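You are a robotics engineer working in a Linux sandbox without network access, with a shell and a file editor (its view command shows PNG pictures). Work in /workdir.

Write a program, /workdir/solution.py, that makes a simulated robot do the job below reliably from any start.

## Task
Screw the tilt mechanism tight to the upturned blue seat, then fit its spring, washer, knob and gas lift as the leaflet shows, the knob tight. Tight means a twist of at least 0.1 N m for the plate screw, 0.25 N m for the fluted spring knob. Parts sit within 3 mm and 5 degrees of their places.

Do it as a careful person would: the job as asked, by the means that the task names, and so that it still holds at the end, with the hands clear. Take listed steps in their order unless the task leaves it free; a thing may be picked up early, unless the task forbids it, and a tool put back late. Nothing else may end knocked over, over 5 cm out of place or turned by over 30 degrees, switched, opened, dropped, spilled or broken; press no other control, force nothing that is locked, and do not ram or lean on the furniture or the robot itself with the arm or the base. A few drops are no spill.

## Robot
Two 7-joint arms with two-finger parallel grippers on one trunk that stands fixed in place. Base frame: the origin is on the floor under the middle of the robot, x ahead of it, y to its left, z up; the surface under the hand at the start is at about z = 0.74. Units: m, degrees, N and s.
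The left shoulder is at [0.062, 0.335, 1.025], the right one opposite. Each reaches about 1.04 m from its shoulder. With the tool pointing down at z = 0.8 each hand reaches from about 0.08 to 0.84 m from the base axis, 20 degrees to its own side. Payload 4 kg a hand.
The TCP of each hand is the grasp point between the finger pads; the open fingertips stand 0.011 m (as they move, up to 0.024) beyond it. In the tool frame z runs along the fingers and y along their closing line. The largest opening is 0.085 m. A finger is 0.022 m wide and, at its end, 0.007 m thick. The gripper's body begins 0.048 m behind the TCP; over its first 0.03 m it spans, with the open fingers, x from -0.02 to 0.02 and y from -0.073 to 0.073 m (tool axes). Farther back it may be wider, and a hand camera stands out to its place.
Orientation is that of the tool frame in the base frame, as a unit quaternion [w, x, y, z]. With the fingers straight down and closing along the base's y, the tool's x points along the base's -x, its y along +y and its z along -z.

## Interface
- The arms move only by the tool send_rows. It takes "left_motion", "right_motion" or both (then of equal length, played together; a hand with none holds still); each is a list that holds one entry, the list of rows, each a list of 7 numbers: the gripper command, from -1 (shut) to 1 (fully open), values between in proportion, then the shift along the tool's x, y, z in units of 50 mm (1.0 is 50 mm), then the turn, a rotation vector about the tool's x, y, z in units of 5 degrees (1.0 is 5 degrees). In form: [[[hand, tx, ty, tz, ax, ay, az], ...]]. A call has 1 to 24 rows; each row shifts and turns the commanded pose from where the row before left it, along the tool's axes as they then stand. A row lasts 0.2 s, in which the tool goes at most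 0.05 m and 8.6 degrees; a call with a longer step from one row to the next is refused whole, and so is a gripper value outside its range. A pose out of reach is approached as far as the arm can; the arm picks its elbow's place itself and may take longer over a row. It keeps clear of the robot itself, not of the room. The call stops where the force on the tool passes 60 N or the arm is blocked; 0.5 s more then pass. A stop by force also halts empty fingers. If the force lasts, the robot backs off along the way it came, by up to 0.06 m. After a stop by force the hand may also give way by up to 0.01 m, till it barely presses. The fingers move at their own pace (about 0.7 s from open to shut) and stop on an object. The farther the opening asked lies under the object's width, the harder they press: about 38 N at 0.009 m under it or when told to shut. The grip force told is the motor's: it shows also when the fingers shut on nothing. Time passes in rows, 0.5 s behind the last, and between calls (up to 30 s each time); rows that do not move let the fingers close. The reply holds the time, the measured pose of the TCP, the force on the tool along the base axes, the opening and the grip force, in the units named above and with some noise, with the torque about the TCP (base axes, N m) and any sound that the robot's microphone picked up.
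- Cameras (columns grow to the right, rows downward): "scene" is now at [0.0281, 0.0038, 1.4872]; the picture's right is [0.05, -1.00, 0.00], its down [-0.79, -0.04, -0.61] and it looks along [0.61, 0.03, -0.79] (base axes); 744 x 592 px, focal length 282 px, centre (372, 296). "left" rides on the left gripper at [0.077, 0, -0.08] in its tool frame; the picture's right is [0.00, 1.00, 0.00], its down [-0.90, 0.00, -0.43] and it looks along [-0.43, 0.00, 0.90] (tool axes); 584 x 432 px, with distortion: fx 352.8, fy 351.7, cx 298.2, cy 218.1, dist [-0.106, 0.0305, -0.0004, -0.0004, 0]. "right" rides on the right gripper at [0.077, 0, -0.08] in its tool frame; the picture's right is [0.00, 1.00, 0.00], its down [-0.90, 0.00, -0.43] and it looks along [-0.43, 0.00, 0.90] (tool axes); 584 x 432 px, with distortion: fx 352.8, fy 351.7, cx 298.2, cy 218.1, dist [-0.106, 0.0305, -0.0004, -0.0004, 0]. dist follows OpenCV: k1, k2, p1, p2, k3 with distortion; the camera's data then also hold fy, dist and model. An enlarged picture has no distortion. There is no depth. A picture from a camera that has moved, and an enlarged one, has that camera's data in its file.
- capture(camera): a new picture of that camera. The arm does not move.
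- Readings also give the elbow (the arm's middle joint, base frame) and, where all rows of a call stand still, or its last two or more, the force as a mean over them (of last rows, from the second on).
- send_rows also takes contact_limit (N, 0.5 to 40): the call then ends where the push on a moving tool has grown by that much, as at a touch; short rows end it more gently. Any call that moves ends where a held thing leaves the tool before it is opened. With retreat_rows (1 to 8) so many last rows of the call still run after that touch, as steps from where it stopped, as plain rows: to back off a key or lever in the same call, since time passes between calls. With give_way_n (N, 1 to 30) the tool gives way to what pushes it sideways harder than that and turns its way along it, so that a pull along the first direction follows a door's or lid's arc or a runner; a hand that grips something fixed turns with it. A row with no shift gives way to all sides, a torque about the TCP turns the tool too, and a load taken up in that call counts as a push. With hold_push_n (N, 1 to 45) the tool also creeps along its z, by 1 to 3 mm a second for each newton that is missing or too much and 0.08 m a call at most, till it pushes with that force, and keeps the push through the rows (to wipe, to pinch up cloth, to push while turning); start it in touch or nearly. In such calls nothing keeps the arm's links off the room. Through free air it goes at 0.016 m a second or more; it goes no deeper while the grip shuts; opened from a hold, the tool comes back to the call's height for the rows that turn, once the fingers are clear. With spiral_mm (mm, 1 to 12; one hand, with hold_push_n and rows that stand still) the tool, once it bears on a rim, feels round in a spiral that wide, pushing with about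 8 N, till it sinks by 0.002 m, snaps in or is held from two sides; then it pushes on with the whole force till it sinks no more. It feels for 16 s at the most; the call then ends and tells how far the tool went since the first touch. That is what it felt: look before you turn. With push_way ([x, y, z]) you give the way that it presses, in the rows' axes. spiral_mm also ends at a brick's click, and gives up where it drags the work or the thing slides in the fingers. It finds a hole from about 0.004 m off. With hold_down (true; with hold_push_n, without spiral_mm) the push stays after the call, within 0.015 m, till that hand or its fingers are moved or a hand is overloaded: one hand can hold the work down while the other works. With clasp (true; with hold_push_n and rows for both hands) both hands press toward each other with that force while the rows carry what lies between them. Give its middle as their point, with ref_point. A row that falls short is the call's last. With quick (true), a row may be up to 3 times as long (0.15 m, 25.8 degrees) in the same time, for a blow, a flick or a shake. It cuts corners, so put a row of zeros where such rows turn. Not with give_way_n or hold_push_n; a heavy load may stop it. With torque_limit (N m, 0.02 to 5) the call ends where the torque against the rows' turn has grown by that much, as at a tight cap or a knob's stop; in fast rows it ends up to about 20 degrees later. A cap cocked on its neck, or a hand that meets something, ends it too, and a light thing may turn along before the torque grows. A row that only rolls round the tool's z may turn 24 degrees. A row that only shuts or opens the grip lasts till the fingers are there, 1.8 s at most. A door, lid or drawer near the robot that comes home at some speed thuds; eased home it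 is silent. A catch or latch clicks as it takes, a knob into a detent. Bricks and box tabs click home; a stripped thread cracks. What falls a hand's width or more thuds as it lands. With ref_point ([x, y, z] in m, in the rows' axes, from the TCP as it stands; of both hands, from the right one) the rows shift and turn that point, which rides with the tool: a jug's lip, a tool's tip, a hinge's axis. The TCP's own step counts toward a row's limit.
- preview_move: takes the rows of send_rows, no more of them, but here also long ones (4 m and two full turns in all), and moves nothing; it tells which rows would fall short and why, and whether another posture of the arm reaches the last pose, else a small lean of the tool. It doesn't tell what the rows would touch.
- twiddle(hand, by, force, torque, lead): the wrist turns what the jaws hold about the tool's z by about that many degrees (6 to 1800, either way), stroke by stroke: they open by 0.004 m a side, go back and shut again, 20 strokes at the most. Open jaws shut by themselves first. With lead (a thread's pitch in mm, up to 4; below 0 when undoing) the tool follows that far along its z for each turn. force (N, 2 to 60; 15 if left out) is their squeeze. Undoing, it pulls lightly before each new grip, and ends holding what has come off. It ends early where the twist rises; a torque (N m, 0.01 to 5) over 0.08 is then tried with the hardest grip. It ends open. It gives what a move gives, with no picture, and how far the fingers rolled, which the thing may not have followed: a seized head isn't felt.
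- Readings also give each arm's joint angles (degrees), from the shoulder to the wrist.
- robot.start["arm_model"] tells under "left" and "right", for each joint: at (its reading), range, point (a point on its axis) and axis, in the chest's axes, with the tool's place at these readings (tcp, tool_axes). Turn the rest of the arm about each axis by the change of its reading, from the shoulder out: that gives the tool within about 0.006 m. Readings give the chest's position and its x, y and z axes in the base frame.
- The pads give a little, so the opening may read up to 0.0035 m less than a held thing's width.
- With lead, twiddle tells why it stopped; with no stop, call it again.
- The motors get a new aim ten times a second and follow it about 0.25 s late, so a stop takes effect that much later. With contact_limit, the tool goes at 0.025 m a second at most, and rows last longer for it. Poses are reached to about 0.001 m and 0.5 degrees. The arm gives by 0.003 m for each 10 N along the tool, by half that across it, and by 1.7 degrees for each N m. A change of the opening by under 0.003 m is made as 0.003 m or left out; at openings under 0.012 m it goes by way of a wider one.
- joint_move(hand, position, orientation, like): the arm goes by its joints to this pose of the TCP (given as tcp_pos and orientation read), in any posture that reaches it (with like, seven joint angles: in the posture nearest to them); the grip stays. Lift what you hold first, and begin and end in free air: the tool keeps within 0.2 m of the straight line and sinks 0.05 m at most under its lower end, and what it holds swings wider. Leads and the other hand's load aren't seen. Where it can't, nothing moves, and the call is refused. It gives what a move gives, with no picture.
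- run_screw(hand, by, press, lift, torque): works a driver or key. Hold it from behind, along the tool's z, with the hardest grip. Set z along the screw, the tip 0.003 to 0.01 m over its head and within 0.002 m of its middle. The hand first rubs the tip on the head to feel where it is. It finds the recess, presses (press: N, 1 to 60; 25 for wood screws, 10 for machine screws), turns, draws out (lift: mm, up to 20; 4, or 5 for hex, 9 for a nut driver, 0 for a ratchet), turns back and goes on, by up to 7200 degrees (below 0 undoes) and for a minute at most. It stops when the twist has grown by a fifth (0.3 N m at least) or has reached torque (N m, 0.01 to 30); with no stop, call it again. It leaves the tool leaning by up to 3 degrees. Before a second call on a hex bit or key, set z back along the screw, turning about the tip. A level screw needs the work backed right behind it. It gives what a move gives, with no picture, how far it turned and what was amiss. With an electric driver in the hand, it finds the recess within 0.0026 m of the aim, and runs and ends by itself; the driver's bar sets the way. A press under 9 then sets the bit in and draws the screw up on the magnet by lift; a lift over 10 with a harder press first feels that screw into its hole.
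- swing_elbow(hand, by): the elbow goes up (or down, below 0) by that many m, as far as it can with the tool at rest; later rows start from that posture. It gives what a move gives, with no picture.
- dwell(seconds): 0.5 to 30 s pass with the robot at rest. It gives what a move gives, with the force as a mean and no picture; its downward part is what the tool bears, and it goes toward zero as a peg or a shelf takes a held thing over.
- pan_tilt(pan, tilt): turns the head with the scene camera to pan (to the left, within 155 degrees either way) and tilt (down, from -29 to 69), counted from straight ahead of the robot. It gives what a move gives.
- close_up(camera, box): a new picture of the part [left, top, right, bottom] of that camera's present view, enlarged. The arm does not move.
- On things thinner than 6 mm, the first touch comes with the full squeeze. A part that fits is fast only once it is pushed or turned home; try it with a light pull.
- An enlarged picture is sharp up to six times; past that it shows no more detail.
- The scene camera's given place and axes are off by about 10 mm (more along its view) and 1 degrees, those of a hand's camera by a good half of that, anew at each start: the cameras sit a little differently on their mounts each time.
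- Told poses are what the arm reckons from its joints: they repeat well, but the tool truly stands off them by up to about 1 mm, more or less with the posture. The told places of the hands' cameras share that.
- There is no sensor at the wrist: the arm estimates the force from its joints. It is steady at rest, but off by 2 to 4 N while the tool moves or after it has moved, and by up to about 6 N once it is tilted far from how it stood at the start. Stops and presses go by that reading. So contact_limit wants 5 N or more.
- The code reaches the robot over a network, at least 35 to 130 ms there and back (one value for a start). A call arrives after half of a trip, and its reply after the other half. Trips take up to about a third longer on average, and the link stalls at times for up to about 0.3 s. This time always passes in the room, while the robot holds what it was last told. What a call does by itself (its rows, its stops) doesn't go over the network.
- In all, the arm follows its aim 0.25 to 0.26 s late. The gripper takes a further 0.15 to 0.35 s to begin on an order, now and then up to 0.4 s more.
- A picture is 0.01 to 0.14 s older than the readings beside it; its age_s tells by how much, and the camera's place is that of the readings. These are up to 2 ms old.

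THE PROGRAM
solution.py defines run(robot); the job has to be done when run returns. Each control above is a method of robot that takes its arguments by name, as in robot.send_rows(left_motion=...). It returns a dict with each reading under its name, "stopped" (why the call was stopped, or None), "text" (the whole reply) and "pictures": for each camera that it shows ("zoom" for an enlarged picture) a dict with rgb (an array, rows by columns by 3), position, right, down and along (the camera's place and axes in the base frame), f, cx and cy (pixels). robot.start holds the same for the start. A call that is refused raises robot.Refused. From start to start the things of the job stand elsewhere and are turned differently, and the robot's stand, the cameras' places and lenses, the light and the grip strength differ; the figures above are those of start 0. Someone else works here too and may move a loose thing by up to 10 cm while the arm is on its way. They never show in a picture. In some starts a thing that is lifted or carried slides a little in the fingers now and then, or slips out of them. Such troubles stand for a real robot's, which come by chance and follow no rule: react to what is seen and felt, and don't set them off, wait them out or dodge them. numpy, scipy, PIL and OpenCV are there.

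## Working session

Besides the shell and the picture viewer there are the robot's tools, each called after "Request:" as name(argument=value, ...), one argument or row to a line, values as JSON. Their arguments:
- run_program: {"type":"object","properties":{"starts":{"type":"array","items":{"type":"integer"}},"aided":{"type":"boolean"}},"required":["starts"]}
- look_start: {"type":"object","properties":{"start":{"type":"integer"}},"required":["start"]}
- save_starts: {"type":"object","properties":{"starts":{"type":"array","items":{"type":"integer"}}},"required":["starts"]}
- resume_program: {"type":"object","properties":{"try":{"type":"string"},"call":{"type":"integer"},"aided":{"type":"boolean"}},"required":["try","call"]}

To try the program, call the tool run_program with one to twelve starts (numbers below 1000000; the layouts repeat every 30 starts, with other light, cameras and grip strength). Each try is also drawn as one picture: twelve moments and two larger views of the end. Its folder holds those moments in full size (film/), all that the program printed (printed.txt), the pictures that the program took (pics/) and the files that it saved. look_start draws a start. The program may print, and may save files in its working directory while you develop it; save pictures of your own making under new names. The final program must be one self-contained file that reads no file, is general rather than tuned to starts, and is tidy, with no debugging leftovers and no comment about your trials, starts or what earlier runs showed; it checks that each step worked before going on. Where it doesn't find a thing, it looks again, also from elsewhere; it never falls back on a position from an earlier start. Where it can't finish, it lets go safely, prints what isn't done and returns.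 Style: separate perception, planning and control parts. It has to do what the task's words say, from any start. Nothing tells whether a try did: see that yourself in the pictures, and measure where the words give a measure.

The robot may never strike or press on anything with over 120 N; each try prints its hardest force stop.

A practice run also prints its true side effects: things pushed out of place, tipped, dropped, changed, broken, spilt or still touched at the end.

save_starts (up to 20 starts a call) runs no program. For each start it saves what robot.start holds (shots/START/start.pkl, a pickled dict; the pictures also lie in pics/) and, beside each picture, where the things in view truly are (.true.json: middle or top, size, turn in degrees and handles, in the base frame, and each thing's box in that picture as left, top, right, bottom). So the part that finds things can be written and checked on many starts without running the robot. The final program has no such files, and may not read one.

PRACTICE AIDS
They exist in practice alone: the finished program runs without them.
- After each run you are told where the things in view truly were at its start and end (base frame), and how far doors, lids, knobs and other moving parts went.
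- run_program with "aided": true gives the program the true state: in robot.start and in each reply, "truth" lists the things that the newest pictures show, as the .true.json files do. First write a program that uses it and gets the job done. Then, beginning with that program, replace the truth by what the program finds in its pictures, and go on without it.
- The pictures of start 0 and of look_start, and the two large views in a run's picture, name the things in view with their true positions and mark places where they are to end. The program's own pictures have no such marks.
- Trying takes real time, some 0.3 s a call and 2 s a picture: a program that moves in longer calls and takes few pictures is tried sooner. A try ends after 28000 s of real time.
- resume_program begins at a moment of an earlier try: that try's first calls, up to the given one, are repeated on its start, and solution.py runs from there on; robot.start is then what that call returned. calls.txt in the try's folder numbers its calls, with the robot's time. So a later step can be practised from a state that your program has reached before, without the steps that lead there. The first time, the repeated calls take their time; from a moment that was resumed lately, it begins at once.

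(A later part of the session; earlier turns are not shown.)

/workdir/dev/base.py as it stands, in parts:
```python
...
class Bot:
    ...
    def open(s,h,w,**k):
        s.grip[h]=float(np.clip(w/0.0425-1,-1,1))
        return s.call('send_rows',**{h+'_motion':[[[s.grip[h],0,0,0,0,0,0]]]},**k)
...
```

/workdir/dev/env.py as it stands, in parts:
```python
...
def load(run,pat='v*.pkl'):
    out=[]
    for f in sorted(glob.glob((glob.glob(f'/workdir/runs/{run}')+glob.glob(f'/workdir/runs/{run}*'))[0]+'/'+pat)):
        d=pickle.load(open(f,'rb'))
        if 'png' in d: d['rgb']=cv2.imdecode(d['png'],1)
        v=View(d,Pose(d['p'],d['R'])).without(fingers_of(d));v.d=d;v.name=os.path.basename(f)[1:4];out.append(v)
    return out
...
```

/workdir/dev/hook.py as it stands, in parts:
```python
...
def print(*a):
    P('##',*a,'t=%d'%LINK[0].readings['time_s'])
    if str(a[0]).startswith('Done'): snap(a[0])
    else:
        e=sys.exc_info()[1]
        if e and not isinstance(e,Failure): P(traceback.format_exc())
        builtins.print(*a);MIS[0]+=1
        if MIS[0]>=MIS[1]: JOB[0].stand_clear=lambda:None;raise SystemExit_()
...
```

```bash
cd /workdir && grep -n "plan \|round screw\|##" runs/044_start24/out.txt | cut -c1-150 | sed -n 1,90p
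```

```text
8:64 ## Done: finding the parts. t=77
55:475 ## Done: putting the mechanism on the seat. t=585
61:518 round screw v49-51 [725.9 -282.4 752.7] from [3.4 -3.8 0.8] q 0.50 err [-0.1 -0.4 -0.3] tilt 81/81
62:528 round screw v52-54 [643.5 -148.4 748.8] from [7.8 6.2 4.7] q 0.00 err [90.5 105.6 -4.2] tilt 19/81
63:528 round screw v52-54 [639.4 -154.5 752.8] from [4.1 6.1 -4.0] q 0.00 err [86.4 99.5 -0.2] tilt 116/81
64:538 round screw v55-57 [633.8 -268.2 756.0] from [-9.4 -3.0 -2.5] q 0.00 err [16.8 75.8 12.0] tilt 51/82
65:538 round screw v55-57 [640.3 -272.3 758.0] from [-6.6 4.1 -2.0] q 0.00 err [23.3 71.7 14.0] tilt 119/82
66:548 round screw v58-60 [645.5 -307.2 742.0] from [-9.2 9.0 11.5] q 0.00 err [28.5 36.8 -2.0] tilt 115/82
67:548 round screw v58-60 [646.6 -314.1 754.4] from [-1.1 6.8 -12.4] q 0.00 err [29.6 29.9 10.4] tilt 116/82
68:557 round screw v61-63 [632.7 -293.9 766.6] from [-8.4 -1.3 -13.1] q 0.00 err [15.7 50.1 22.6] tilt 112/82
69:557 round screw v61-63 [639.6 -288.3 758.9] from [-6.9 -5.6 7.7] q 0.00 err [22.6 55.7 14.9] tilt 117/82
70:567 round screw v64-66 [637.9 -131.3 745.8] from [-7.6 -7.9 7.7] q 0.00 err [84.9 122.7 -7.2] tilt 107/81
71:567 round screw v64-66 [644.4 -132.0 744.9] from [-6.4 0.7 0.9] q 0.00 err [91.4 122.0 -8.1] tilt 97/81
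72:577 round screw v67-69 [553.3 -254.2 752.4] from [8.0 4.0 10.3] q 0.36 err [0.3 -0.2 -0.6] tilt 81/81
73:577 round screw v67-69 [552.9 -254.4 753.1] from [0.4 0.2 -0.7] q 0.42 err [-0.1 -0.4 0.1] tilt 81/81
74:593 round screw v74-76 [537.4 -282.9 744.0] from [0.9 5.7 1.0] q 0.48 err [-0.6 0.1 -0.0] tilt 81/82
75:601 round screw v77-79 [578.9 -196.0 763.7] from [-7.6 -3.2 -1.0] q 0.00 err [25.9 58.0 10.7] tilt 42/81
76:601 round screw v77-79 [572.9 -197.9 749.8] from [6.1 1.9 13.9] q 0.00 err [19.9 56.1 -3.2] tilt 176/81
77:629 round screw v92-94 [617.2 -344.3 743.9] from [-1.8 -3.9 1.1] q 0.49 err [0.2 -0.3 -0.1] tilt 81/82
78:629 ## Done: finding the small parts. t=738
79:629 plan right screw [617.2 -344.3 743.9] final cost 3.1 -51 30 w [11.0]
91:675 plan right screw [725.9 -282.4 752.7] rest cost 1.1 9 9 w [11.0]
95:708 round screw v102-104 [603.2 -365.5 743.6] from [-0.2 0.4 1.9] q 0.46 err [-0.8 0.5 -0.4] tilt 81/81
96:708 plan right screw [603.2 -365.5 743.6] rest cost 0.6 -6 -6 w [11.0]
100:741 round screw v106-108 [603.0 -365.1 743.8] from [-0.3 0.2 1.7] q 0.46 err [-0.0 -0.1 -0.2] tilt 81/81
101:741 plan right screw [537.4 -282.9 744.0] rest cost 3.0 0 0 w [24.5]
105:774 round screw v110-112 [663.1 -365.1 743.9] from [-0.1 -0.0 1.6] q 0.45 err [-0.9 -0.1 -0.1] tilt 81/82
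106:774 plan right screw [663.1 -365.1 743.9] rest cost 0.6 -6 -6 w [11.0]
110:807 round screw v114-116 [663.1 -364.7 743.7] from [-0.3 -0.3 1.8] q 0.48 err [0.1 0.3 -0.3] tilt 81/82
111:807 plan right screw [552.9 -254.4 753.1] rest cost 4.5 0 0 w [24.5]
116:845 round screw v118-120 [677.6 -440.9 744.0] from [-0.1 0.6 1.5] q 0.49 err [-0.4 0.1 0.0] tilt 81/81
117:845 plan right screw [677.6 -440.9 744.0] rest cost 0.6 -6 -6 w [11.0]
121:877 round screw v122-124 [677.3 -439.9 743.7] from [-0.3 0.2 1.8] q 0.48 err [-0.7 0.1 -0.3] tilt 81/81
122:877 plan right screw [603.0 -365.1 743.8] rest cost 0.6 -6 -6 w [11.0]
126:907 round screw v126-128 [603.6 -365.3 743.5] from [-0.2 0.0 2.0] q 0.46 err [-0.4 -0.3 -0.5] tilt 81/81
127:907 plan right screw [677.3 -439.9 743.7] rest cost 0.6 -6 -6 w [11.0]
131:932 ## Mishap: the screw does not come to lie well. t=1124
133:956 round screw v132-134 [677.3 -439.9 743.8] from [-0.3 -0.5 1.7] q 0.50 err [-0.7 0.1 -0.2] tilt 81/81
134:956 plan right screw [663.1 -364.7 743.7] rest cost 0.6 -6 -6 w [11.0]
138:987 round screw v136-138 [662.7 -365.5 744.1] from [0.7 -0.0 1.4] q 0.46 err [-0.3 -0.5 0.1] tilt 81/82
139:987 plan right screw [662.7 -365.5 744.1] rest cost 0.6 -6 -6 w [11.0]
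143:1018 round screw v140-142 [662.7 -364.9 744.2] from [-0.2 -0.1 1.3] q 0.47 err [-0.3 0.1 0.2] tilt 81/82
144:1018 plan right screw [677.3 -439.9 743.8] rest cost 0.6 -6 -6 w [11.0]
148:1052 round screw v144-146 [677.5 -425.7 743.9] from [0.1 0.2 1.6] q 0.48 err [-0.5 0.3 -0.1] tilt 81/81
149:1052 plan right screw [603.6 -365.3 743.5] rest cost 0.7 -6 -6 w [11.0]
153:1084 round screw v148-150 [602.7 -365.6 743.9] from [-0.3 0.1 1.6] q 0.45 err [-0.3 0.4 -0.1] tilt 81/81
154:1084 plan right screw [662.7 -364.9 744.2] rest cost 0.6 -6 -6 w [11.0]
158:1117 round screw v152-154 [663.8 -364.1 744.0] from [-0.0 -0.3 1.5] q 0.46 err [-0.2 -0.1 -0.0] tilt 81/82
159:1117 plan right screw [677.5 -425.7 743.9] rest cost 0.6 -6 -6 w [11.0]
163:1149 round screw v156-158 [633.5 -410.6 743.9] from [-0.2 0.1 1.6] q 0.50 err [-0.5 0.4 -0.1] tilt 81/81
164:1149 plan right screw [602.7 -365.6 743.9] rest cost 0.6 -6 -6 w [11.0]
168:1178 round screw v160-162 [602.6 -365.0 743.7] from [-0.0 -0.2 1.8] q 0.47 err [-0.4 0.0 -0.3] tilt 81/81
169:1178 plan right screw [663.8 -364.1 744.0] rest cost 0.6 -6 -6 w [11.0]
173:1200 ## Mishap: the screw does not come to lie well. t=1445
175:1222 round screw v166-168 [655.6 -361.4 736.9] from [7.2 -3.9 8.6] q 0.16 err [13.6 9.6 -7.1] tilt 52/82
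176:1222 round screw v166-168 [648.2 -369.3 732.9] from [7.5 7.9 4.0] q 0.00 err [6.2 1.7 -11.1] tilt 14/82
177:1237 round screw v173-175 [642.0 -371.3 743.4] from [5.9 3.0 1.6] q 0.44 err [-0.0 -0.3 -0.6] tilt 81/82
178:1237 plan right screw [633.5 -410.6 743.9] rest cost 0.6 -6 -6 w [11.0]
182:1270 round screw v177-179 [632.2 -409.3 743.8] from [0.2 -0.3 1.7] q 0.50 err [-0.8 -0.3 -0.2] tilt 81/81
183:1270 plan right screw [602.6 -365.0 743.7] rest cost 0.6 -6 -6 w [11.0]
188:1304 round screw v181-183 [588.2 -365.3 743.6] from [-0.7 0.1 1.9] q 0.46 err [-0.8 -0.3 -0.4] tilt 81/81
189:1304 plan right screw [632.2 -409.3 743.8] rest cost 0.6 -6 -6 w [11.0]
193:1336 round screw v185-187 [632.2 -411.0 743.8] from [0.2 -0.3 1.7] q 0.51 err [-0.8 -0.0 -0.2] tilt 81/81
194:1336 plan right screw [588.2 -365.3 743.6] rest cost 0.7 -6 -6 w [11.0]
199:1371 round screw v189-191 [603.5 -364.2 744.0] from [0.1 -0.1 1.5] q 0.46 err [-0.5 -0.2 -0.0] tilt 81/81
200:1371 plan right screw [642.0 -371.3 743.4] rest cost 1.0 -6 -6 w [11.0]
205:1408 round screw v193-195 [662.6 -365.9 743.8] from [-0.0 0.1 1.7] q 0.50 err [-0.4 0.1 -0.2] tilt 81/82
206:1408 plan right screw [603.5 -364.2 744.0] rest cost 0.6 -6 -6 w [11.0]
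210:1439 round screw v197-199 [603.6 -365.0 744.1] from [0.1 -0.2 1.4] q 0.47 err [-0.4 -0.0 0.1] tilt 81/81
211:1439 plan right screw [632.2 -411.0 743.8] rest cost 0.6 -6 -6 w [11.0]
215:1473 round screw v201-203 [648.0 -410.6 743.7] from [-0.1 0.4 1.8] q 0.48 err [0.0 0.4 -0.3] tilt 81/81
216:1473 plan right screw [662.6 -365.9 743.8] rest cost 0.6 -6 -6 w [11.0]
220:1494 ## Mishap: the screw does not come to lie well. t=1802
222:1515 round screw v207-209 [679.0 -364.9 743.9] from [0.3 -0.1 1.6] q 0.50 err [0.0 0.1 -0.1] tilt 81/82
223:1515 plan right screw [603.6 -365.0 744.1] rest cost 0.6 -6 -6 w [11.0]
227:1549 round screw v211-213 [618.3 -364.3 743.9] from [-0.2 -0.2 1.6] q 0.46 err [-0.7 -0.3 -0.1] tilt 81/81
228:1549 plan right screw [679.0 -364.9 743.9] rest cost 0.6 -6 -6 w [11.0]
232:1582 round screw v215-217 [677.9 -364.5 743.9] from [-0.1 -0.4 1.6] q 0.51 err [-0.1 0.5 -0.1] tilt 81/82
233:1582 plan right screw [648.0 -410.6 743.7] rest cost 0.6 -6 -6 w [11.0]
238:1618 round screw v219-221 [648.0 -409.8 743.9] from [-0.0 -0.2 1.6] q 0.51 err [-0.0 0.2 -0.1] tilt 81/81
239:1618 plan right screw [618.3 -364.3 743.9] rest cost 0.6 -6 -6 w [11.0]
243:1649 round screw v223-225 [603.5 -364.9 743.7] from [-0.4 0.1 1.8] q 0.48 err [-0.5 0.1 -0.3] tilt 81/81
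244:1649 plan right screw [677.9 -364.5 743.9] rest cost 0.6 -6 -6 w [11.0]
248:1683 round screw v227-229 [677.9 -365.2 743.6] from [-0.4 0.1 1.9] q 0.49 err [-0.1 -0.2 -0.4] tilt 81/82
249:1683 plan right screw [648.0 -409.8 743.9] rest cost 0.6 -6 -6 w [11.0]
253:1716 round screw v231-233 [588.4 -426.5 743.8] from [0.0 0.2 1.7] q 0.50 err [-0.6 -0.5 -0.2] tilt 81/81
254:1716 plan right screw [588.4 -426.5 743.8] rest cost 0.6 -6 -6 w [11.0]
258:1745 round screw v235-237 [587.6 -425.6 743.9] from [0.5 1.1 1.6] q 0.50 err [-0.4 0.4 -0.1] tilt 81/81
259:1745 plan right screw [603.5 -364.9 743.7] rest cost 0.6 -6 -6 w [11.0]
263:1769 ## Mishap: the screw does not come to lie well. t=2131
```

```bash
cd /workdir && cat dev/env.py | head -40; cat src/c1_kin.py; sed -n '79,92p;263,330p' runs/044_start24/out.txt | cut -c1-150; ls runs/044_start24/*.pkl | grep snap
```

```text
import pickle,sys,glob,json,os,time
for _f in sorted(glob.glob('/workdir/src/[a-c]*.py')): exec(compile(open(_f).read(),_f,'exec'))
np.set_printoptions(precision=4,suppress=True,linewidth=170)
def toolpose(o,h,z=None):
    w,x,y,zz=o[h+'_orientation']; T=Pose(o[h+'_tcp_pos'],Rotation.from_quat([x,y,zz,w]).as_matrix())
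    if z is not None: T=Pose(T.p,camera_pose(z).R@MOUNT.R.T)
    return T
def draw(view,outline=None,col=(255,0,0),im=None,gamma=0.6,r=1):
    if im is None: im=np.ascontiguousarray((255*(view.rgb/255.)**gamma).astype(np.uint8))
    if outline is not None:
        for u,v in view.project(np.atleast_2d(outline)[:,:3]):
            if abs(u)<5000 and abs(v)<5000: cv2.circle(im,(int(round(u*8)),int(round(v*8))),8*r,col,-1,cv2.LINE_AA,3)
    return im
def show(ims,cols=3,w=584,name='s'):
    ims=[cv2.resize(i,(w,int(i.shape[0]*w/i.shape[1])),interpolation=cv2.INTER_AREA) for i in ims];h=max(i.shape[0] for i in ims)
    W=np.zeros((h*((len(ims)+cols-1)//cols),w*cols,3),np.uint8)
    for k,i in enumerate(ims): W[k//cols*h:k//cols*h+i.shape[0],k%cols*w:k%cols*w+w]=i if i.ndim==3 else i[...,None]
    cv2.imwrite(f'/workdir/pics/{name}.png',W[...,::-1])
def label(im,t): cv2.putText(im,str(t),(4,16),0,0.55,(255,255,0),2); return im
def load(run,pat='v*.pkl'):
    out=[]
    for f in sorted(glob.glob((glob.glob(f'/workdir/runs/{run}')+glob.glob(f'/workdir/runs/{run}*'))[0]+'/'+pat)):
        d=pickle.load(open(f,'rb'))
        if 'png' in d: d['rgb']=cv2.imdecode(d['png'],1)
        v=View(d,Pose(d['p'],d['R'])).without(fingers_of(d));v.d=d;v.name=os.path.basename(f)[1:4];out.append(v)
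    return out
def sheet(V,cols=4,w=480,gamma=0.7): show([label(draw(v,gamma=gamma),v.name+' '+v.d['tag']) for v in V],cols,w)

def fingers_of(d):
    if d.get('mount') is None: return ()
    T=Pose(d['p'],d['R'])@Pose(*d['mount']).inverse();r=d['readings']
    side=min(('left','right'),key=lambda h:norm(T.p-r[h+'_tcp_pos']))
    d['tool']=T;d['side']=side;d['opening']=r[side+'_opening']
    return moved(joined(*finger_shapes(r[side+'_opening'])),T)
def truth_of(run): return pickle.load(open(f'/workdir/runs/{run}/truth.pkl','rb'))

# ======================================================================================
# Planning
# ======================================================================================

JOINT_FREEDOM = np.array([1, 1, 0.15, 1, 1, 1, 1])


class Kinematics:
    """The joint model of one arm; every method works on a batch of postures (radians)."""

    def __init__(self, model, chest):
        self.points = chest(model["point"])
        self.axes = unit(np.array(model["axis"]) @ chest.R.T)
        self.home = np.radians(model["at"])
        self.low, self.high = np.radians(model["range"]).T
        self.tool = chest @ Pose(model["tcp"], spin(rotvec(np.array(model["tool_axes"]).T)))
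        self.shoulder = self.points[1]
        self.hand_length = norm(self.tool.p - self.points[5])
        self.skew = np.cross(np.eye(3)[None], self.axes[:, None])

    def stretch(self, pose):
        """How far the wrist is from the shoulder with the tool at the pose."""
        return norm(pose.p - self.hand_length * pose.axis - self.shoulder)

    def forward(self, q):
        """Tool positions, tool axes, Jacobians and joint positions."""
        R = np.tile(np.eye(3), (len(q), 1, 1))
        t = np.zeros((len(q), 3))
        joints, axes = [], []
        for point, axis, K, a in zip(self.points, self.axes, self.skew, (q - self.home).T):
            joints.append(R @ point + t)
            axes.append(R @ axis)
            a = a[:, None, None]
            R = R @ (np.eye(3) + np.sin(a) * K + (1 - np.cos(a)) * (K @ K))
            t = joints[-1] - R @ point
        p = R @ self.tool.p + t
        joints, axes = np.stack(joints, 1), np.stack(axes, 1)
        jacobian = np.concatenate([np.cross(axes, p[:, None] - joints), axes], 2)
        return p, R @ self.tool.R, jacobian.transpose(0, 2, 1), joints

    def step(self, q, p, R, damping=1e-4, freedom=1.0):
        """One least-motion step toward the poses; also the error that stood before it."""
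        now_p, now_R, J, _ = self.forward(q)
        error = np.concatenate([p - now_p, rotvec(R @ now_R.transpose(0, 2, 1))], 1)
        Jt = (J * freedom).transpose(0, 2, 1)
        dq = (Jt @ np.linalg.solve(J @ Jt + damping * np.eye(6), error[..., None]))[..., 0]
        dq /= np.maximum(1.0, np.abs(dq).max(1) / 0.5)[:, None]
        return q + dq, norm(error)

    def postures(self, pose, count=48):
        """Postures within the joints' ranges that put the tool at the pose."""
        rng = np.random.default_rng(0)
        q = rng.uniform(self.low, self.high, (count, 7))
        q[:, 0] *= 0.5
        q[:, 1] = rng.uniform(0.0, 1.1, count)
        q[:, 2] *= 0.45
        for _ in range(30):
            q, error = self.step(q, pose.p, pose.R[None], 1e-3)
            q = wrap(q, 2 * np.pi)
            q[:, 3] = np.clip(q[:, 3], self.low[3], self.high[3] + 0.1)
        return q[(error < 2e-3) & (self.margin(q) > 0)]

    def margin(self, q):
        """Degrees left to the nearest end of a joint's range, a straight elbow being one."""
        room = np.degrees(np.minimum(q - self.low, self.high - q))
        room[:, 3] = np.minimum(room[:, 3], (np.degrees(q[:, 3]) - 6) / 1.5)
        return room.min(1)

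    def comfort(self, q):
        """The margin, lessened where the elbow hangs low or swings in toward the trunk."""
        elbow = self.forward(q)[3][:, 3] - self.shoulder
        inward = -elbow[:, 1] * np.sign(self.shoulder[1])
        trunk = np.hypot(np.maximum(0.335 - inward, 0), np.maximum(elbow[:, 0], 0))
        return np.minimum.reduce([self.margin(q), (elbow[:, 2] - 0.08) * 150,
                                  (trunk - 0.17) * 200, (elbow[:, 0] + 0.2) * 150])

    def follow(self, q, poses):
        """Postures after straight moves through the poses, and the least comfort on the way."""
        least = self.comfort(q)
        for a, b in zip(poses, poses[1:]):
            distance, degrees = a.gap(b)
            count = int(max(distance / 0.03, degrees / 6)) + 1
            for share in np.arange(1, count + 1) / count:
                pose = a.toward(b, share)
                before = q
                for _ in range(3):
                    q, error = self.step(q, pose.p, pose.R[None], freedom=JOINT_FREEDOM)
                whirl = np.degrees(np.abs(q - before).max(1))
                least = np.minimum.reduce([least, self.comfort(q), 50 - whirl,
                                           np.where(error < 2e-3, 90, -90)])
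        return q, least

629 plan right screw [617.2 -344.3 743.9] final cost 3.1 -51 30 w [11.0]
635   joint_move right [ 28  21  43  96 -71  57  91]
639  near pick v95-95 [-0.0 0.1 -0.8] q 0.64
646  took screw op [10.8] off [-0.1 -0.3 -0.3] F [-2.4  3.1 -1.1]
652   joint_move right [  8  18 -33  84  32  59 130]
658  near find_hole v96-97 [-0.2 -0.6 0.0] q 0.63
659  held screw v98-98 foot [0.3 -0.0 0.3] turn 0.6 q 0.50 err [-0.4 -0.3 0.1] tilt 1/4
665   lower to [787.5] foot [646.6 16.1 787.9] F [-1.5 -0.1 -0.4]
665   insert True taps 1  -7.8 foot-mouth [0.2 0.4 -10.1]
675  near find_hole v99-100 [-0.3 -0.6 0.0] q 0.86
675  near screw_height v99-100 [0.2 -0.6 0.1] q 0.76
675 screw 3 [-11.9] askew [0.7]
675 plan right screw [725.9 -282.4 752.7] rest cost 1.1 9 9 w [11.0]
682  near pick v101-101 [0.3 0.3 0.3] q 0.62
1769 ## Mishap: the screw does not come to lie well. t=2131
1778  flat v239-240 [-0.1 0.1 0.0] -0.00 q 0.83
1790 round screw v241-243 [648.7 -410.4 743.3] from [-0.0 -0.5 2.2] q 0.45 err [-0.3 -0.4 -0.7] tilt 81/81
1790 plan right screw [677.9 -365.2 743.6] rest cost 0.7 -6 -6 w [11.0]
1795  near pick v244-244 [-0.4 0.0 -0.3] q 0.56
1802  took screw op [10.4] off [-0.2 0.7 0.1] F [ 1.4 -0.1  1.7]
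1812   set down, lowerings 1
1822 round screw v245-247 [663.1 -365.5 743.7] from [0.0 0.0 1.8] q 0.50 err [-0.9 -0.5 -0.3] tilt 81/82
1822 plan right screw [663.1 -365.5 743.7] rest cost 0.6 -6 -6 w [11.0]
1829  near pick v248-248 [-0.0 0.2 -0.1] q 0.56
1836  took screw op [10.8] off [-0.9 -0.8 0.4] F [1.2 1.1 0.5]
1847   set down, lowerings 1
1856 round screw v249-251 [663.0 -365.2 743.8] from [-0.4 -0.6 1.7] q 0.49 err [-0.0 -0.2 -0.2] tilt 81/82
1856 plan right screw [587.6 -425.6 743.9] rest cost 0.7 -6 -6 w [11.0]
1863  near pick v252-252 [-0.1 0.1 -0.0] q 0.58
1868  took screw op [10.4] off [0.6 -0.5 -0.2] F [ 1.4 -0.3  3.1]
1876   set down, lowerings 1
1885 round screw v253-255 [603.1 -364.3 744.3] from [-0.1 0.2 1.2] q 0.51 err [-0.9 -0.3 0.3] tilt 81/81
1885 plan left screw [603.1 -364.3 744.3] final cost 3.1 -56 25 w [11.0]
1890   joint_move left [ 43  19 -12  98  66  18 -71]
1894  near pick v256-256 [0.1 0.5 0.9] q 0.56
1901  took screw op [10.8] off [0.1 -0.7 0.2] F [ 0.9 -0.6 -1.2]
1906   joint_move left [ -2  16 -16  82  23  66 131]
1912  near find_hole v257-258 [0.7 -0.5 -0.0] q 0.62
1913  held screw v259-259 foot [0.4 -0.4 -0.2] turn 0.8 q 0.59 err [0.6 0.0 -0.3] tilt 1/2
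1920   lower to [789.2] foot [769.2 191.8 789.3] F [ 1.6 -0.1  0.5]
1920   insert True taps 1  -7.9 foot-mouth [0.4 0.7 -8.9]
1932  near find_hole v260-261 [2.3 -0.1 0.0] q 0.84
1932  near screw_height v260-261 [-2.3 -0.4 0.0] q 0.77
1932 screw 0 [-12.0] askew [0.5]
1932 plan right screw [663.0 -365.2 743.8] final cost 3.2 -51 30 w [11.0]
1941  near pick v262-262 [0.0 0.1 -0.1] q 0.53
1948  took screw op [10.8] off [-0.3 -1.3 -0.3] F [-1.9  1.4  0.3]
1953   refused joint_move was refused: it found no way there; nothing moved (array([ 43,  29,  69,  96, -19,  24, -11]), array([-11,  23, -56,  84,  2
1954   joint_move right [  46   15   26   86  -14   51 -166]
1960  near find_hole v263-264 [-0.3 -0.9 -0.0] q 0.61
1961  held screw v265-265 foot [0.3 -0.5 -0.3] turn 0.9 q 0.62 err [-0.1 0.1 -0.5] tilt 1/2
1967   lower to [789.4] foot [790.1 15.7 789.6] F [0.1 0.9 0.7]
1967   insert True taps 1  -8.3 foot-mouth [-0.1 -0.1 -8.3]
1978   joint_move right [ 23  14  -1  83  14  61 -33]
1984  near find_hole v266-267 [0.8 -0.5 0.0] q 0.87
1984  near screw_height v266-267 [-0.9 -0.5 -0.0] q 0.78
1984 screw 1 [-12.0] askew [1.0]
1984 plan right screw [648.7 -410.4 743.3] final cost 3.4 -51 30 w [11.0]
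1991  near pick v268-268 [0.1 0.1 0.6] q 0.63
1998  took screw op [10.4] off [0.1 0.5 -0.1] F [-1.5  1.9  1.2]
2004   joint_move right [  3  24 -59  84  31  55 160]
2010  near find_hole v269-270 [0.4 0.4 0.0] q 0.63
2011  held screw v271-271 foot [-0.2 0.1 0.0] turn 0.2 q 0.62 err [0.7 0.7 -0.4] tilt 0/1
2017   lower to [789.5] foot [668.5 191.9 788.2] F [-0.5  1.3  0.6]
2017   insert True taps 1  -9.3 foot-mouth [-0.0 0.1 -9.3]
2030  near find_hole v272-273 [-0.2 0.5 0.0] q 0.88
2030  near screw_height v272-273 [0.1 -1.2 -0.0] q 0.73
2030 screw 2 [-12.0] askew [0.7]
2042 level electric driver v274-275 [825.4 -178.4 746.0] -2.0 q 0.65 err [-1.6 -0.4 -42.5] tilt 0/0
2046   joint_move right [-13  20 -35  91  44  35 134]
2049  near take_standing v276-276 [0.2 0.3 0.2] q 0.69
2056  took electric driver op [43.5] off [0.4 -0.2 0.1] F [-2.9  1.5  0.5]
2068  near find_hole v277-278 [-0.0 -0.5 -0.0] q 0.66
2068  near screw_height v277-278 [0.2 -0.6 0.1] q 0.74
2068 screw 0 [-11.9] askew [0.6]
2069  held electric driver v279-279 foot [1.5 1.5 0.4] turn 0.9 q 0.61 err [-1.9 -0.6 -41.2] tilt 1/0
2077    send_rows None ['heard: click']
2079   drive True seat [([0.718, 0.105, 0.767], -90.0)]
2090  near find_hole v280-281 [-0.6 -0.6 -0.0] q 0.58
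2090  near screw_height v280-281 [0.3 -0.6 -5.1] q 0.69
2090 screw 0 [-17.1] askew [0.7]
2098  near find_hole v282-283 [-0.8 0.3 -0.0] q 0.85
runs/044_start24/snap2169.pkl
runs/044_start24/snap475.pkl
runs/044_start24/snap629.pkl
runs/044_start24/snap64.pkl
```

```bash
cd /workdir && tail -22 runs/044_start24/out.txt | cut -c1-170; grep -n "^21[3-7][0-9] " runs/044_start24/trace.txt | cut -c1-170 | sed -n 8,30p; ls runs/044_start24 | grep -v "^v[0-9]"; ls runs/044_start24/film; echo; tail -32 runs/044_start26/out.txt | cut -c1-170
```

```text
2290 plan left spring [636.9 -161.1 769.6] final cost 2.4 -30 -30 w [35.0]
2300  near pick v311-311 [0.7 0.5 -0.3] q 0.75
2306  took spring op [34.8] off [-0.4 0.4 -0.2] F [ 0.2 -0.4  0.3]
2307 ## Mishap: the left arm finds no way. t=2800
2318   set down, lowerings 1
2329  flat v312-313 [-0.0 0.2 0.0] 0.04 q 0.89
2342 round spring v314-316 [636.5 -161.6 769.5] from [1.0 0.0 5.0] q 0.76 err [-0.5 -0.6 -0.5] tilt 0/0
2342 plan left spring [636.5 -161.6 769.5] final cost 2.9 -25 -25 w [35.0]
2347   joint_move left [ 31  15 -11  83  -6  58  21]
2352  near pick v317-317 [1.0 0.2 0.3] q 0.77
2357  took spring op [34.8] off [0.5 -0.1 -0.5] F [ 1.7 -1.8  0.7]
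2363   joint_move left [ 37  15  23  84 -30  77  80]
2364   preview left hand would fall short: row 3 (row 3: joint 4 at its end (1 is at the shoulder); short by 0.02 m and 0.0 degrees; another posture of the arm reach
2370  near find_stud v318-319 [0.2 0.8 -0.7] q 0.61
2371  held spring v320-320 foot [0.1 0.1 -0.0] turn 0.1 q 0.68 err [0.8 -0.5 -0.2] tilt 0/1
2382   lower to [818.3] foot [718.4 51.4 832.8] F [ 1.8 -2.8  0.9]
2383   insert False taps 2  -8.8 -59.5 foot-mouth [1.2 0.6 11.6]
2389  near find_stud v321-322 [0.5 0.9 2.6] q 0.47
2390  held spring v323-323 foot [-0.0 -0.1 -0.0] turn 0.1 q 0.71 err [0.0 0.5 -0.3] tilt 0/1
2398   lower to [821.6] foot [717.5 52.2 823.4] F [ 2.2 -3.5  3.1]
2398   insert True taps 2  -7.5 -72.2 foot-mouth [-0.8 0.1 -72.2]
2400 ## Mishap: the left arm finds no way. t=2922
1461:2143 2603.6 send_rows r 13  [620.0 187.3 957.8] F [-1.2, 1.5, -4.1] T [0.02, -0.01, 0.06] op [42.0] 
1462:2144 2604.5 send_rows r 2  [619.6 186.5 959.0] F [-0.4, 2.8, -4.1] T [-0.16, 0.1, -0.09] op [42.0] 
1463:2146 2605.7 send_rows r 3  [639.9 151.6 958.1] F [-2.2, 1.5, -3.5] T [-0.1, -0.02, 0.01] op [42.0] 
1464:2150 2607.8 send_rows r 3  [665.2 188.7 954.7] F [-1.4, 2.1, -3.9] T [0.0, -0.02, -0.01] op [42.0] 
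1465:2151 2608.8 send_rows r 2  [664.6 189.0 945.6] F [-2.3, 3.6, -4.0] T [-0.12, -0.02, -0.17] op [42.0] 
1466:2152 2609.7 send_rows r 2  [664.9 188.8 944.6] F [-1.5, 3.5, -3.5] T [-0.14, 0.08, -0.04] op [42.0] 
1467:2153 2610.7 send_rows r 2  [665.1 188.9 945.7] F [-1.4, 3.8, -4.1] T [-0.17, 0.02, -0.14] op [42.0] 
1468:2154 2612.5 send_rows r 6 {'contact_limit': 5} [664.1 188.8 940.5] F [-1.1, 3.2, -2.5] T [-0.11, 0.34, -0.01] op [42.0] stopped in row 6 (right hand): the force
1469:2155 2615.1 send_rows r 10 {'hold_push_n': 15} [664.5 189.3 937.7] F [-4.0, 0.2, 10.4] T [-0.49, 0.61, -0.01] op [42.0] 
1470:2156 2617.6 send_rows r 10 {'hold_push_n': 15} [665.1 188.7 935.3] F [-4.0, 0.3, 9.9] T [-0.33, 0.48, 0.33] op [42.0] 
1471:2157 2618.7 send_rows r 3  [665.2 188.8 935.3] F [-3.6, 1.1, 5.8] T [-0.32, 0.42, -0.07] op [42.0] 
1472:2158 2620.1 send_rows r 4  [666.2 188.3 946.8] F [-1.9, 1.7, -4.3] T [-0.06, -0.09, -0.11] op [42.0] 
1473:2161 2621.4 send_rows r 3  [619.5 186.7 959.4] F [-1.5, 3.1, -3.9] T [-0.08, -0.08, -0.03] op [42.0] 
1474:2163 2622.6 send_rows r 3  [640.5 152.3 959.8] F [-2.8, 3.8, -2.9] T [-0.23, 0.0, -0.28] op [42.0] 
1475:2167 2624.7 send_rows r 20  [640.3 29.0 963.0] F [-1.9, 1.7, -0.6] T [0.02, -0.08, -0.14] op [28.3] stopped in row 5 (right hand): the held 
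1476:2168 2626.6 send_rows r 1  [640.3 29.2 963.2] F [-1.9, 1.9, -0.4] T [0.01, -0.08, -0.14] op [70.9] 
1477:2169 2628.3 send_rows r 6  [575.2 1.8 982.6] F [-2.6, 0.5, -0.5] T [0.23, -0.03, 0.09] op [70.9] 
1478:2171 2633.8 send_rows r 24  [458.3 -311.9 1087.8] F [1.1, 1.3, 1.7] T [-0.09, 0.08, 0.13] op [70.9] 
1479:2172 2637.0 send_rows r 13  [399.8 -470.3 1139.3] F [0.6, 1.3, 0.8] T [-0.14, 0.08, 0.18] op [70.9] 
1480:2174 2640.2 send_rows l 13  [634.6 204.0 863.2] F [1.4, -1.1, -2.2] T [0.16, 0.1, -0.05] op [85.1] 
1481:2177 2641.8 send_rows l 4  [634.4 205.1 963.9] F [0.9, -1.2, -1.9] T [0.18, 0.08, 0.0] op [85.1] 
1482:2178 2643.3 send_rows l 5  [591.4 50.5 963.3] F [2.4, -1.1, -0.9] T [0.12, 0.2, -0.12] op [85.1] 
1483:2179 2644.3 send_rows l 2  [592.5 52.0 953.5] F [1.7, -2.2, -0.2] T [0.18, 0.04, 0.03] op [85.1] 
calls.txt
film
film.png
fits.pkl
out.txt
pics
printed.txt
sight.txt
snap2169.pkl
snap475.pkl
snap629.pkl
snap64.pkl
solution.py
trace.txt
00_0s.png
01_73s.png
02_159s.png
03_248s.png
04_472s.png
05_725s.png
06_995s.png
07_1370s.png
08_1883s.png
09_2202s.png
10_2569s.png
11_2923s.png

1290 level gas lift v164-165 [782.4 207.2 749.0] 0.0 q 0.75 err [0.4 0.2 0.5] tilt 0/0
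1295  near take_standing v166-166 [-1.8 1.7 -0.7] q 0.78
1300  took gas lift op [49.1] off [-0.2 0.1 -0.6] F [-1.4 -2.4 -0.2]
1306 ## Mishap: the left arm fell short by 4 mm. t=1815
1319  flat v167-168 [-4.1 -1.1 0.0] 1.59 q 0.61
1325 ## Mishap: the left arm fell short by 8 mm. t=1842
1337  flat v169-170 [1.6 -0.8 0.0] -1.04 q 0.91
1347  near find_socket v171-172 [0.2 -0.8 -0.8] q 0.26
1358  flat v173-174 [-0.1 -0.4 0.0] 0.06 q 0.87
1368  near find_socket v175-176 [0.1 -0.4 -0.1] q 0.26
1369  held gas lift v177-177 foot [-1.0 2.1 3.2] turn 1.2 q 0.18 err [12.4 -57.7 95.8] tilt 1/31
1374 ## Mishap: the left arm fell short by 3 mm. t=1897
1387  flat v178-179 [-0.1 -0.4 0.0] 0.08 q 0.80
1398  near find_socket v180-181 [0.0 -1.5 -1.7] q 0.23
1408  flat v182-183 [-0.3 -0.4 0.0] 0.11 q 0.84
1418  near find_socket v184-185 [-0.1 0.3 0.0] q 0.25
1419  held gas lift v186-186 foot [-1.0 0.9 -0.1] turn 0.6 q 0.21 err [8.3 -62.4 101.7] tilt 1/31
1429   lower to [818.0] foot [680.4 -38.1 817.3] F [ 1.2  0.3 -5.1]
1429   insert True taps 1  -8.8 foot-mouth [0.5 0.4 -33.7]
1438   joint_move left [ -17   27  -68   78 -150  -76  -18]
1444  near proud v187-188 [-7.8 1.1 -11.4] q 0.25
1444 inspect gas lift [inf] err [29.9 -135.4 122.5] tilt 0/66
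1444 ## Mishap: the gas lift has not gone home. t=1990
1454  flat v189-190 [-8.9 11.6 0.0] -0.24 q 0.27
1460 level tilt mechanism v191-192 [681.4 -70.3 795.0] 0.5 q 0.54 err [1.4 0.0 -0.1] tilt 0/0
1467 level gas lift v193-194 [619.5 -20.1 823.0] -0.0 q 0.31 err [-30.5 -117.1 122.5] tilt 0/66
1474 level gas lift v195-196 [604.4 -39.2 823.0] 0.0 q 0.29 err [-45.6 -136.2 122.5] tilt 0/66
1481 level gas lift v197-198 [553.5 11.4 823.0] 0.0 q 0.27 err [-96.5 -85.6 122.5] tilt 0/66
1484   joint_move left [-22  49 -97  88  76  66 136]
1489 level gas lift v199-200 [603.8 -73.7 823.0] -0.0 q 0.27 err [-46.2 -170.7 122.5] tilt 0/66
1489 ## Mishap: the gas lift was not found. t=2044
1489 ## Gave up: the gas lift was not found. Not done: fitting the gas lift. t=2044
```

View /workdir/runs/044_start24/film.png

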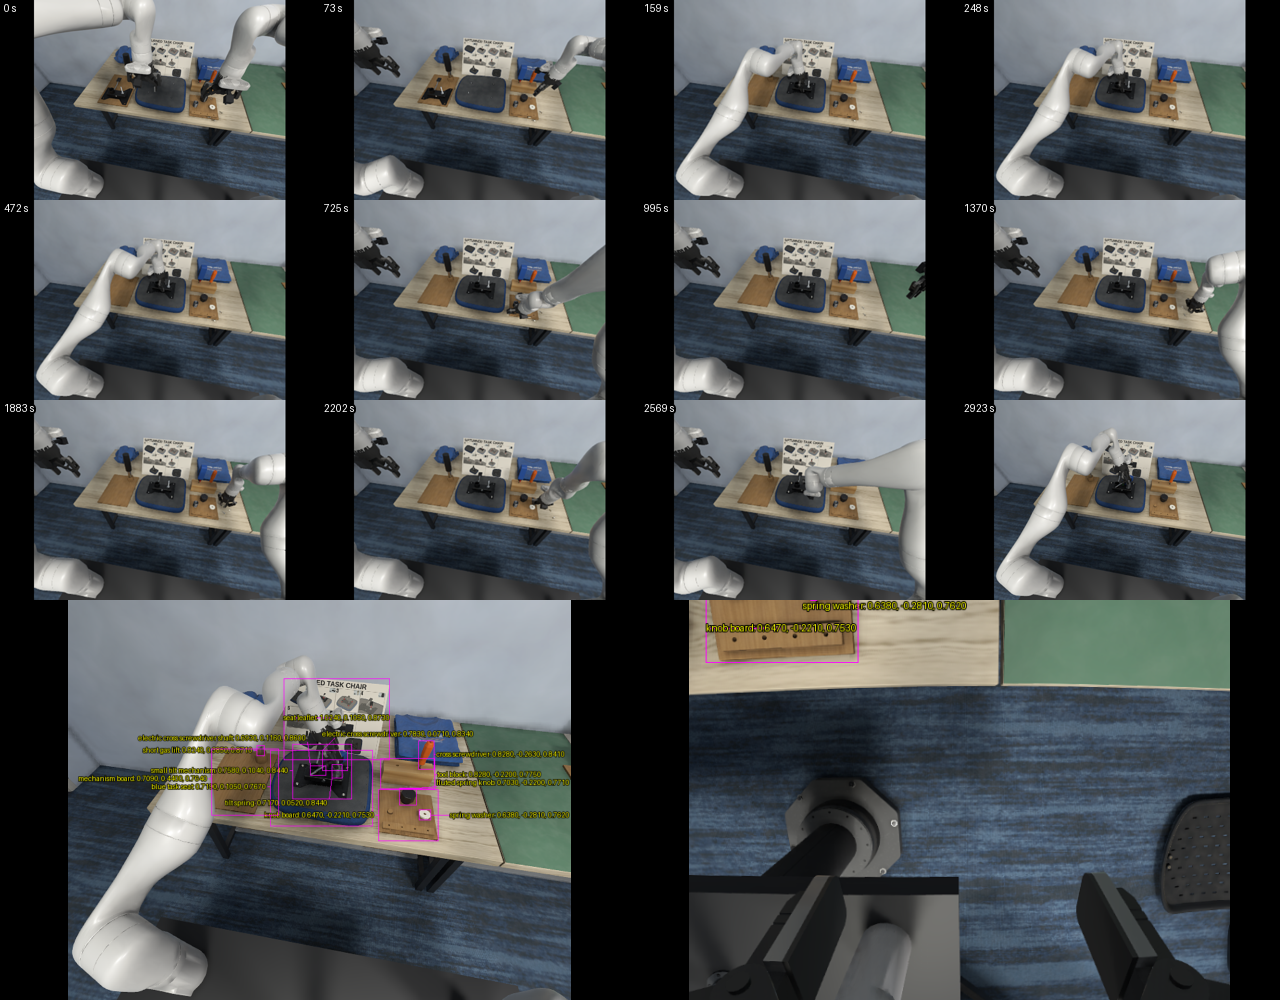

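```bash
cd /workdir && grep "^129[5-9] \|^130[0-9] \|^131[0-9] \|^132[0-9] " runs/044_start26/trace.txt | cut -c1-190; cat runs/044_start24/printed.txt; python3 - <<'EOF'
import pickle,glob
f=sorted(glob.glob('/workdir/runs/044_start24/v3*.pkl'))[-1]
d=pickle.load(open(f,'rb'))
for t in d['truth']: print(t)
EOF
```

```text
1296 1802.2 send_rows l 1  [728.6 261.1 886.5] F [-1.5, -1.9, 0.9] T [0.48, 0.11, 0.39] op [79.2] 
1297 1803.6 send_rows l 4  [760.3 229.4 886.0] F [-1.8, -0.8, -0.8] T [0.18, -0.11, 0.43] op [79.2] 
1298 1804.5 send_rows l 2  [769.5 220.3 886.8] F [-0.2, -1.9, 0.0] T [0.35, 0.15, 0.44] op [79.2] 
1299 1805.7 send_rows l 3 {'contact_limit': 9} [778.0 212.2 886.1] F [-0.7, -1.6, -0.6] T [0.28, 0.02, 0.47] op [79.2] 
1300 1807.6 send_rows l 1  [777.7 211.9 885.9] F [-1.4, -2.4, -0.2] T [0.27, 0.03, 0.48] op [49.1] 
1301 1810.5 send_rows l 8  [778.3 212.0 965.2] F [0.6, -2.2, -2.0] T [0.53, 0.2, 0.34] op [46.8] 
1304 1813.3 send_rows l 8  [708.1 40.1 1006.0] F [1.9, -0.2, -3.5] T [0.29, 0.23, -0.06] op [46.4] 
1305 1814.2 send_rows l 2  [708.4 38.9 1005.1] F [3.2, -2.8, 2.3] T [0.29, 0.13, -0.13] op [46.4] 
1306 1815.2 send_rows l 2  [709.2 38.5 1005.0] F [2.8, -5.5, 6.2] T [0.3, 0.05, 0.0] op [46.4] 
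1307 1816.4 send_rows l 3  [707.9 41.7 1017.1] F [0.7, -1.6, -6.2] T [0.07, 0.26, 0.13] op [46.4] 
1308 1817.5 send_rows l 2  [710.2 38.1 1023.6] F [0.4, -1.3, -8.2] T [0.02, 0.11, 0.22] op [46.4] 
1310 1822.8 send_rows l 19  [641.6 519.6 1159.7] F [1.0, -2.7, -6.2] T [0.5, 0.17, 0.45] op [46.4] 
1311 1823.7 send_rows l 2  [639.8 520.0 1160.3] F [1.3, -2.8, -7.1] T [0.41, 0.16, 0.47] op [46.4] 
1313 1828.4 send_rows r 16  [605.9 2.6 867.6] F [-1.4, -0.7, -2.1] T [0.08, -0.47, 0.02] op [85.0] 
1314 1830.1 send_rows r 2  [605.1 4.8 867.5] F [-1.3, -1.7, -0.7] T [0.15, -0.4, 0.1] op [85.0] 
1317 1832.1 send_rows r 6  [578.2 -163.9 868.2] F [-1.2, -1.3, 0.0] T [0.15, -0.27, 0.14] op [85.0] 
1318 1833.0 send_rows r 2  [579.4 -163.4 868.2] F [-1.6, -1.5, 0.1] T [0.09, -0.28, 0.1] op [85.0] 
1321 1836.4 send_rows r 12  [401.4 -468.9 1142.1] F [-2.2, 0.0, -1.1] T [-0.03, -0.42, 0.07] op [85.0] 
1322 1837.4 send_rows r 2  [400.5 -469.5 1140.1] F [-2.4, -0.4, -0.3] T [0.01, -0.41, 0.08] op [85.0] 
1325 1842.4 send_rows l 19  [705.4 35.8 1008.6] F [2.6, -1.8, 3.2] T [0.46, -0.04, 0.06] op [46.4] 
1326 1843.6 send_rows l 3  [704.2 39.4 1022.4] F [0.2, -0.3, -7.2] T [0.1, 0.14, 0.1] op [46.4] 
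1327 1844.5 send_rows l 2  [705.9 35.2 1028.7] F [1.3, -0.4, -7.1] T [-0.02, 0.26, 0.06] op [46.4] 
1329 1849.0 send_rows l 19  [640.2 520.8 1160.5] F [0.1, -1.6, -6.9] T [0.37, 0.11, 0.39] op [46.4] 
Mishap: the screw does not come to lie well.
Mishap: the screw does not come to lie well.
Mishap: the screw does not come to lie well.
Mishap: the screw does not come to lie well.
Mishap: the right arm was stopped: stopped in row 5 (right hand): the held thing left the tool; the commanded pose is now the measured one.
Mishap: the left arm finds no way.
Mishap: the left arm finds no way.
Mishap: the left arm finds no way.
Mishap: the left arm finds no way.
{'name': 'blue task seat', 'centre': [0.719, 0.105, 0.767], 'size': [0.383, 0.348, 0.055], 'yaw': -90.0, 'tilt': 0, 'foot_top_z': [0.74, 0.795]}
{'name': 'small tilt mechanism', 'centre': [0.758, 0.104, 0.844], 'size': [0.204, 0.25, 0.098], 'yaw': -90.0, 'tilt': 0, 'foot_top_z': [0.795, 0.893]}
{'name': 'tilt spring', 'centre': [0.733, 0.081, 0.928], 'size': [0.035, 0.035, 0.042], 'yaw': -115.0, 'tilt': 1, 'foot_top_z': [0.906, 0.949]}
{'name': 'spring washer', 'centre': [0.638, -0.281, 0.762], 'size': [0.04, 0.04, 0.007], 'yaw': -90.0, 'tilt': 0, 'foot_top_z': [0.759, 0.766]}
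{'name': 'short gas lift', 'centre': [0.824, 0.385, 0.871], 'size': [0.05, 0.05, 0.245], 'yaw': -90.0, 'tilt': 0, 'foot_top_z': [0.749, 0.994]}
{'name': 'plate screw', 'centre': [0.646, 0.016, 0.79], 'size': [0.011, 0.011, 0.024], 'yaw': 52.0, 'tilt': 0, 'foot_top_z': [0.778, 0.802]}
{'name': 'plate screw', 'centre': [0.769, 0.191, 0.79], 'size': [0.011, 0.011, 0.024], 'yaw': 96.0, 'tilt': 0, 'foot_top_z': [0.778, 0.802]}
{'name': 'plate screw', 'centre': [0.79, 0.016, 0.79], 'size': [0.011, 0.011, 0.024], 'yaw': 18.0, 'tilt': 0, 'foot_top_z': [0.778, 0.802]}
{'name': 'plate screw', 'centre': [0.669, 0.191, 0.79], 'size': [0.011, 0.011, 0.024], 'yaw': 130.0, 'tilt': 0, 'foot_top_z': [0.778, 0.802]}
{'name': 'fluted spring knob', 'centre': [0.703, -0.22, 0.771], 'size': [0.054, 0.054, 0.045], 'yaw': -90.0, 'tilt': 0, 'foot_top_z': [0.749, 0.794]}
{'name': 'way bar (green end pushed in: it drives in; red: o', 'centre': [0.734, 0.088, 0.854], 'moves': 'slides', 'axis': [0.3, 0.0, 0.95], 'now': 0.005, 'shut_open': [-0.005, 0.005]}
{'name': 'electric cross screwdriver shaft', 'centre': [0.686, 0.11, 0.864], 'moves': 'turns', 'axis': [0.87, -0.4, -0.28], 'pivot': [0.643, 0.13, 0.877], 'now': -7647.3, 'shut_open': [0.0, 360.0]}
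{'name': 'electric cross screwdriver', 'centre': [0.777, 0.068, 0.835], 'size': [0.042, 0.042, 0.134], 'yaw': -113.0, 'tilt': 106, 'foot_top_z': [0.794, 0.876]}
{'name': 'seat leaflet', 'centre': [1.024, 0.105, 0.873], 'size': [0.42, 0.193, 0.265], 'yaw': -90.0, 'tilt': 0, 'foot_top_z': [0.74, 1.005]}
{'name': 'tool block', 'centre': [0.828, -0.22, 0.775], 'size': [0.19, 0.07, 0.07], 'yaw': -90.0, 'tilt': 0, 'foot_top_z': [0.74, 0.81]}
{'name': 'cross screwdriver', 'centre': [0.828, -0.263, 0.841], 'size': [0.032, 0.028, 0.19], 'yaw': -90.0, 'tilt': 0, 'foot_top_z': [0.746, 0.936]}
```

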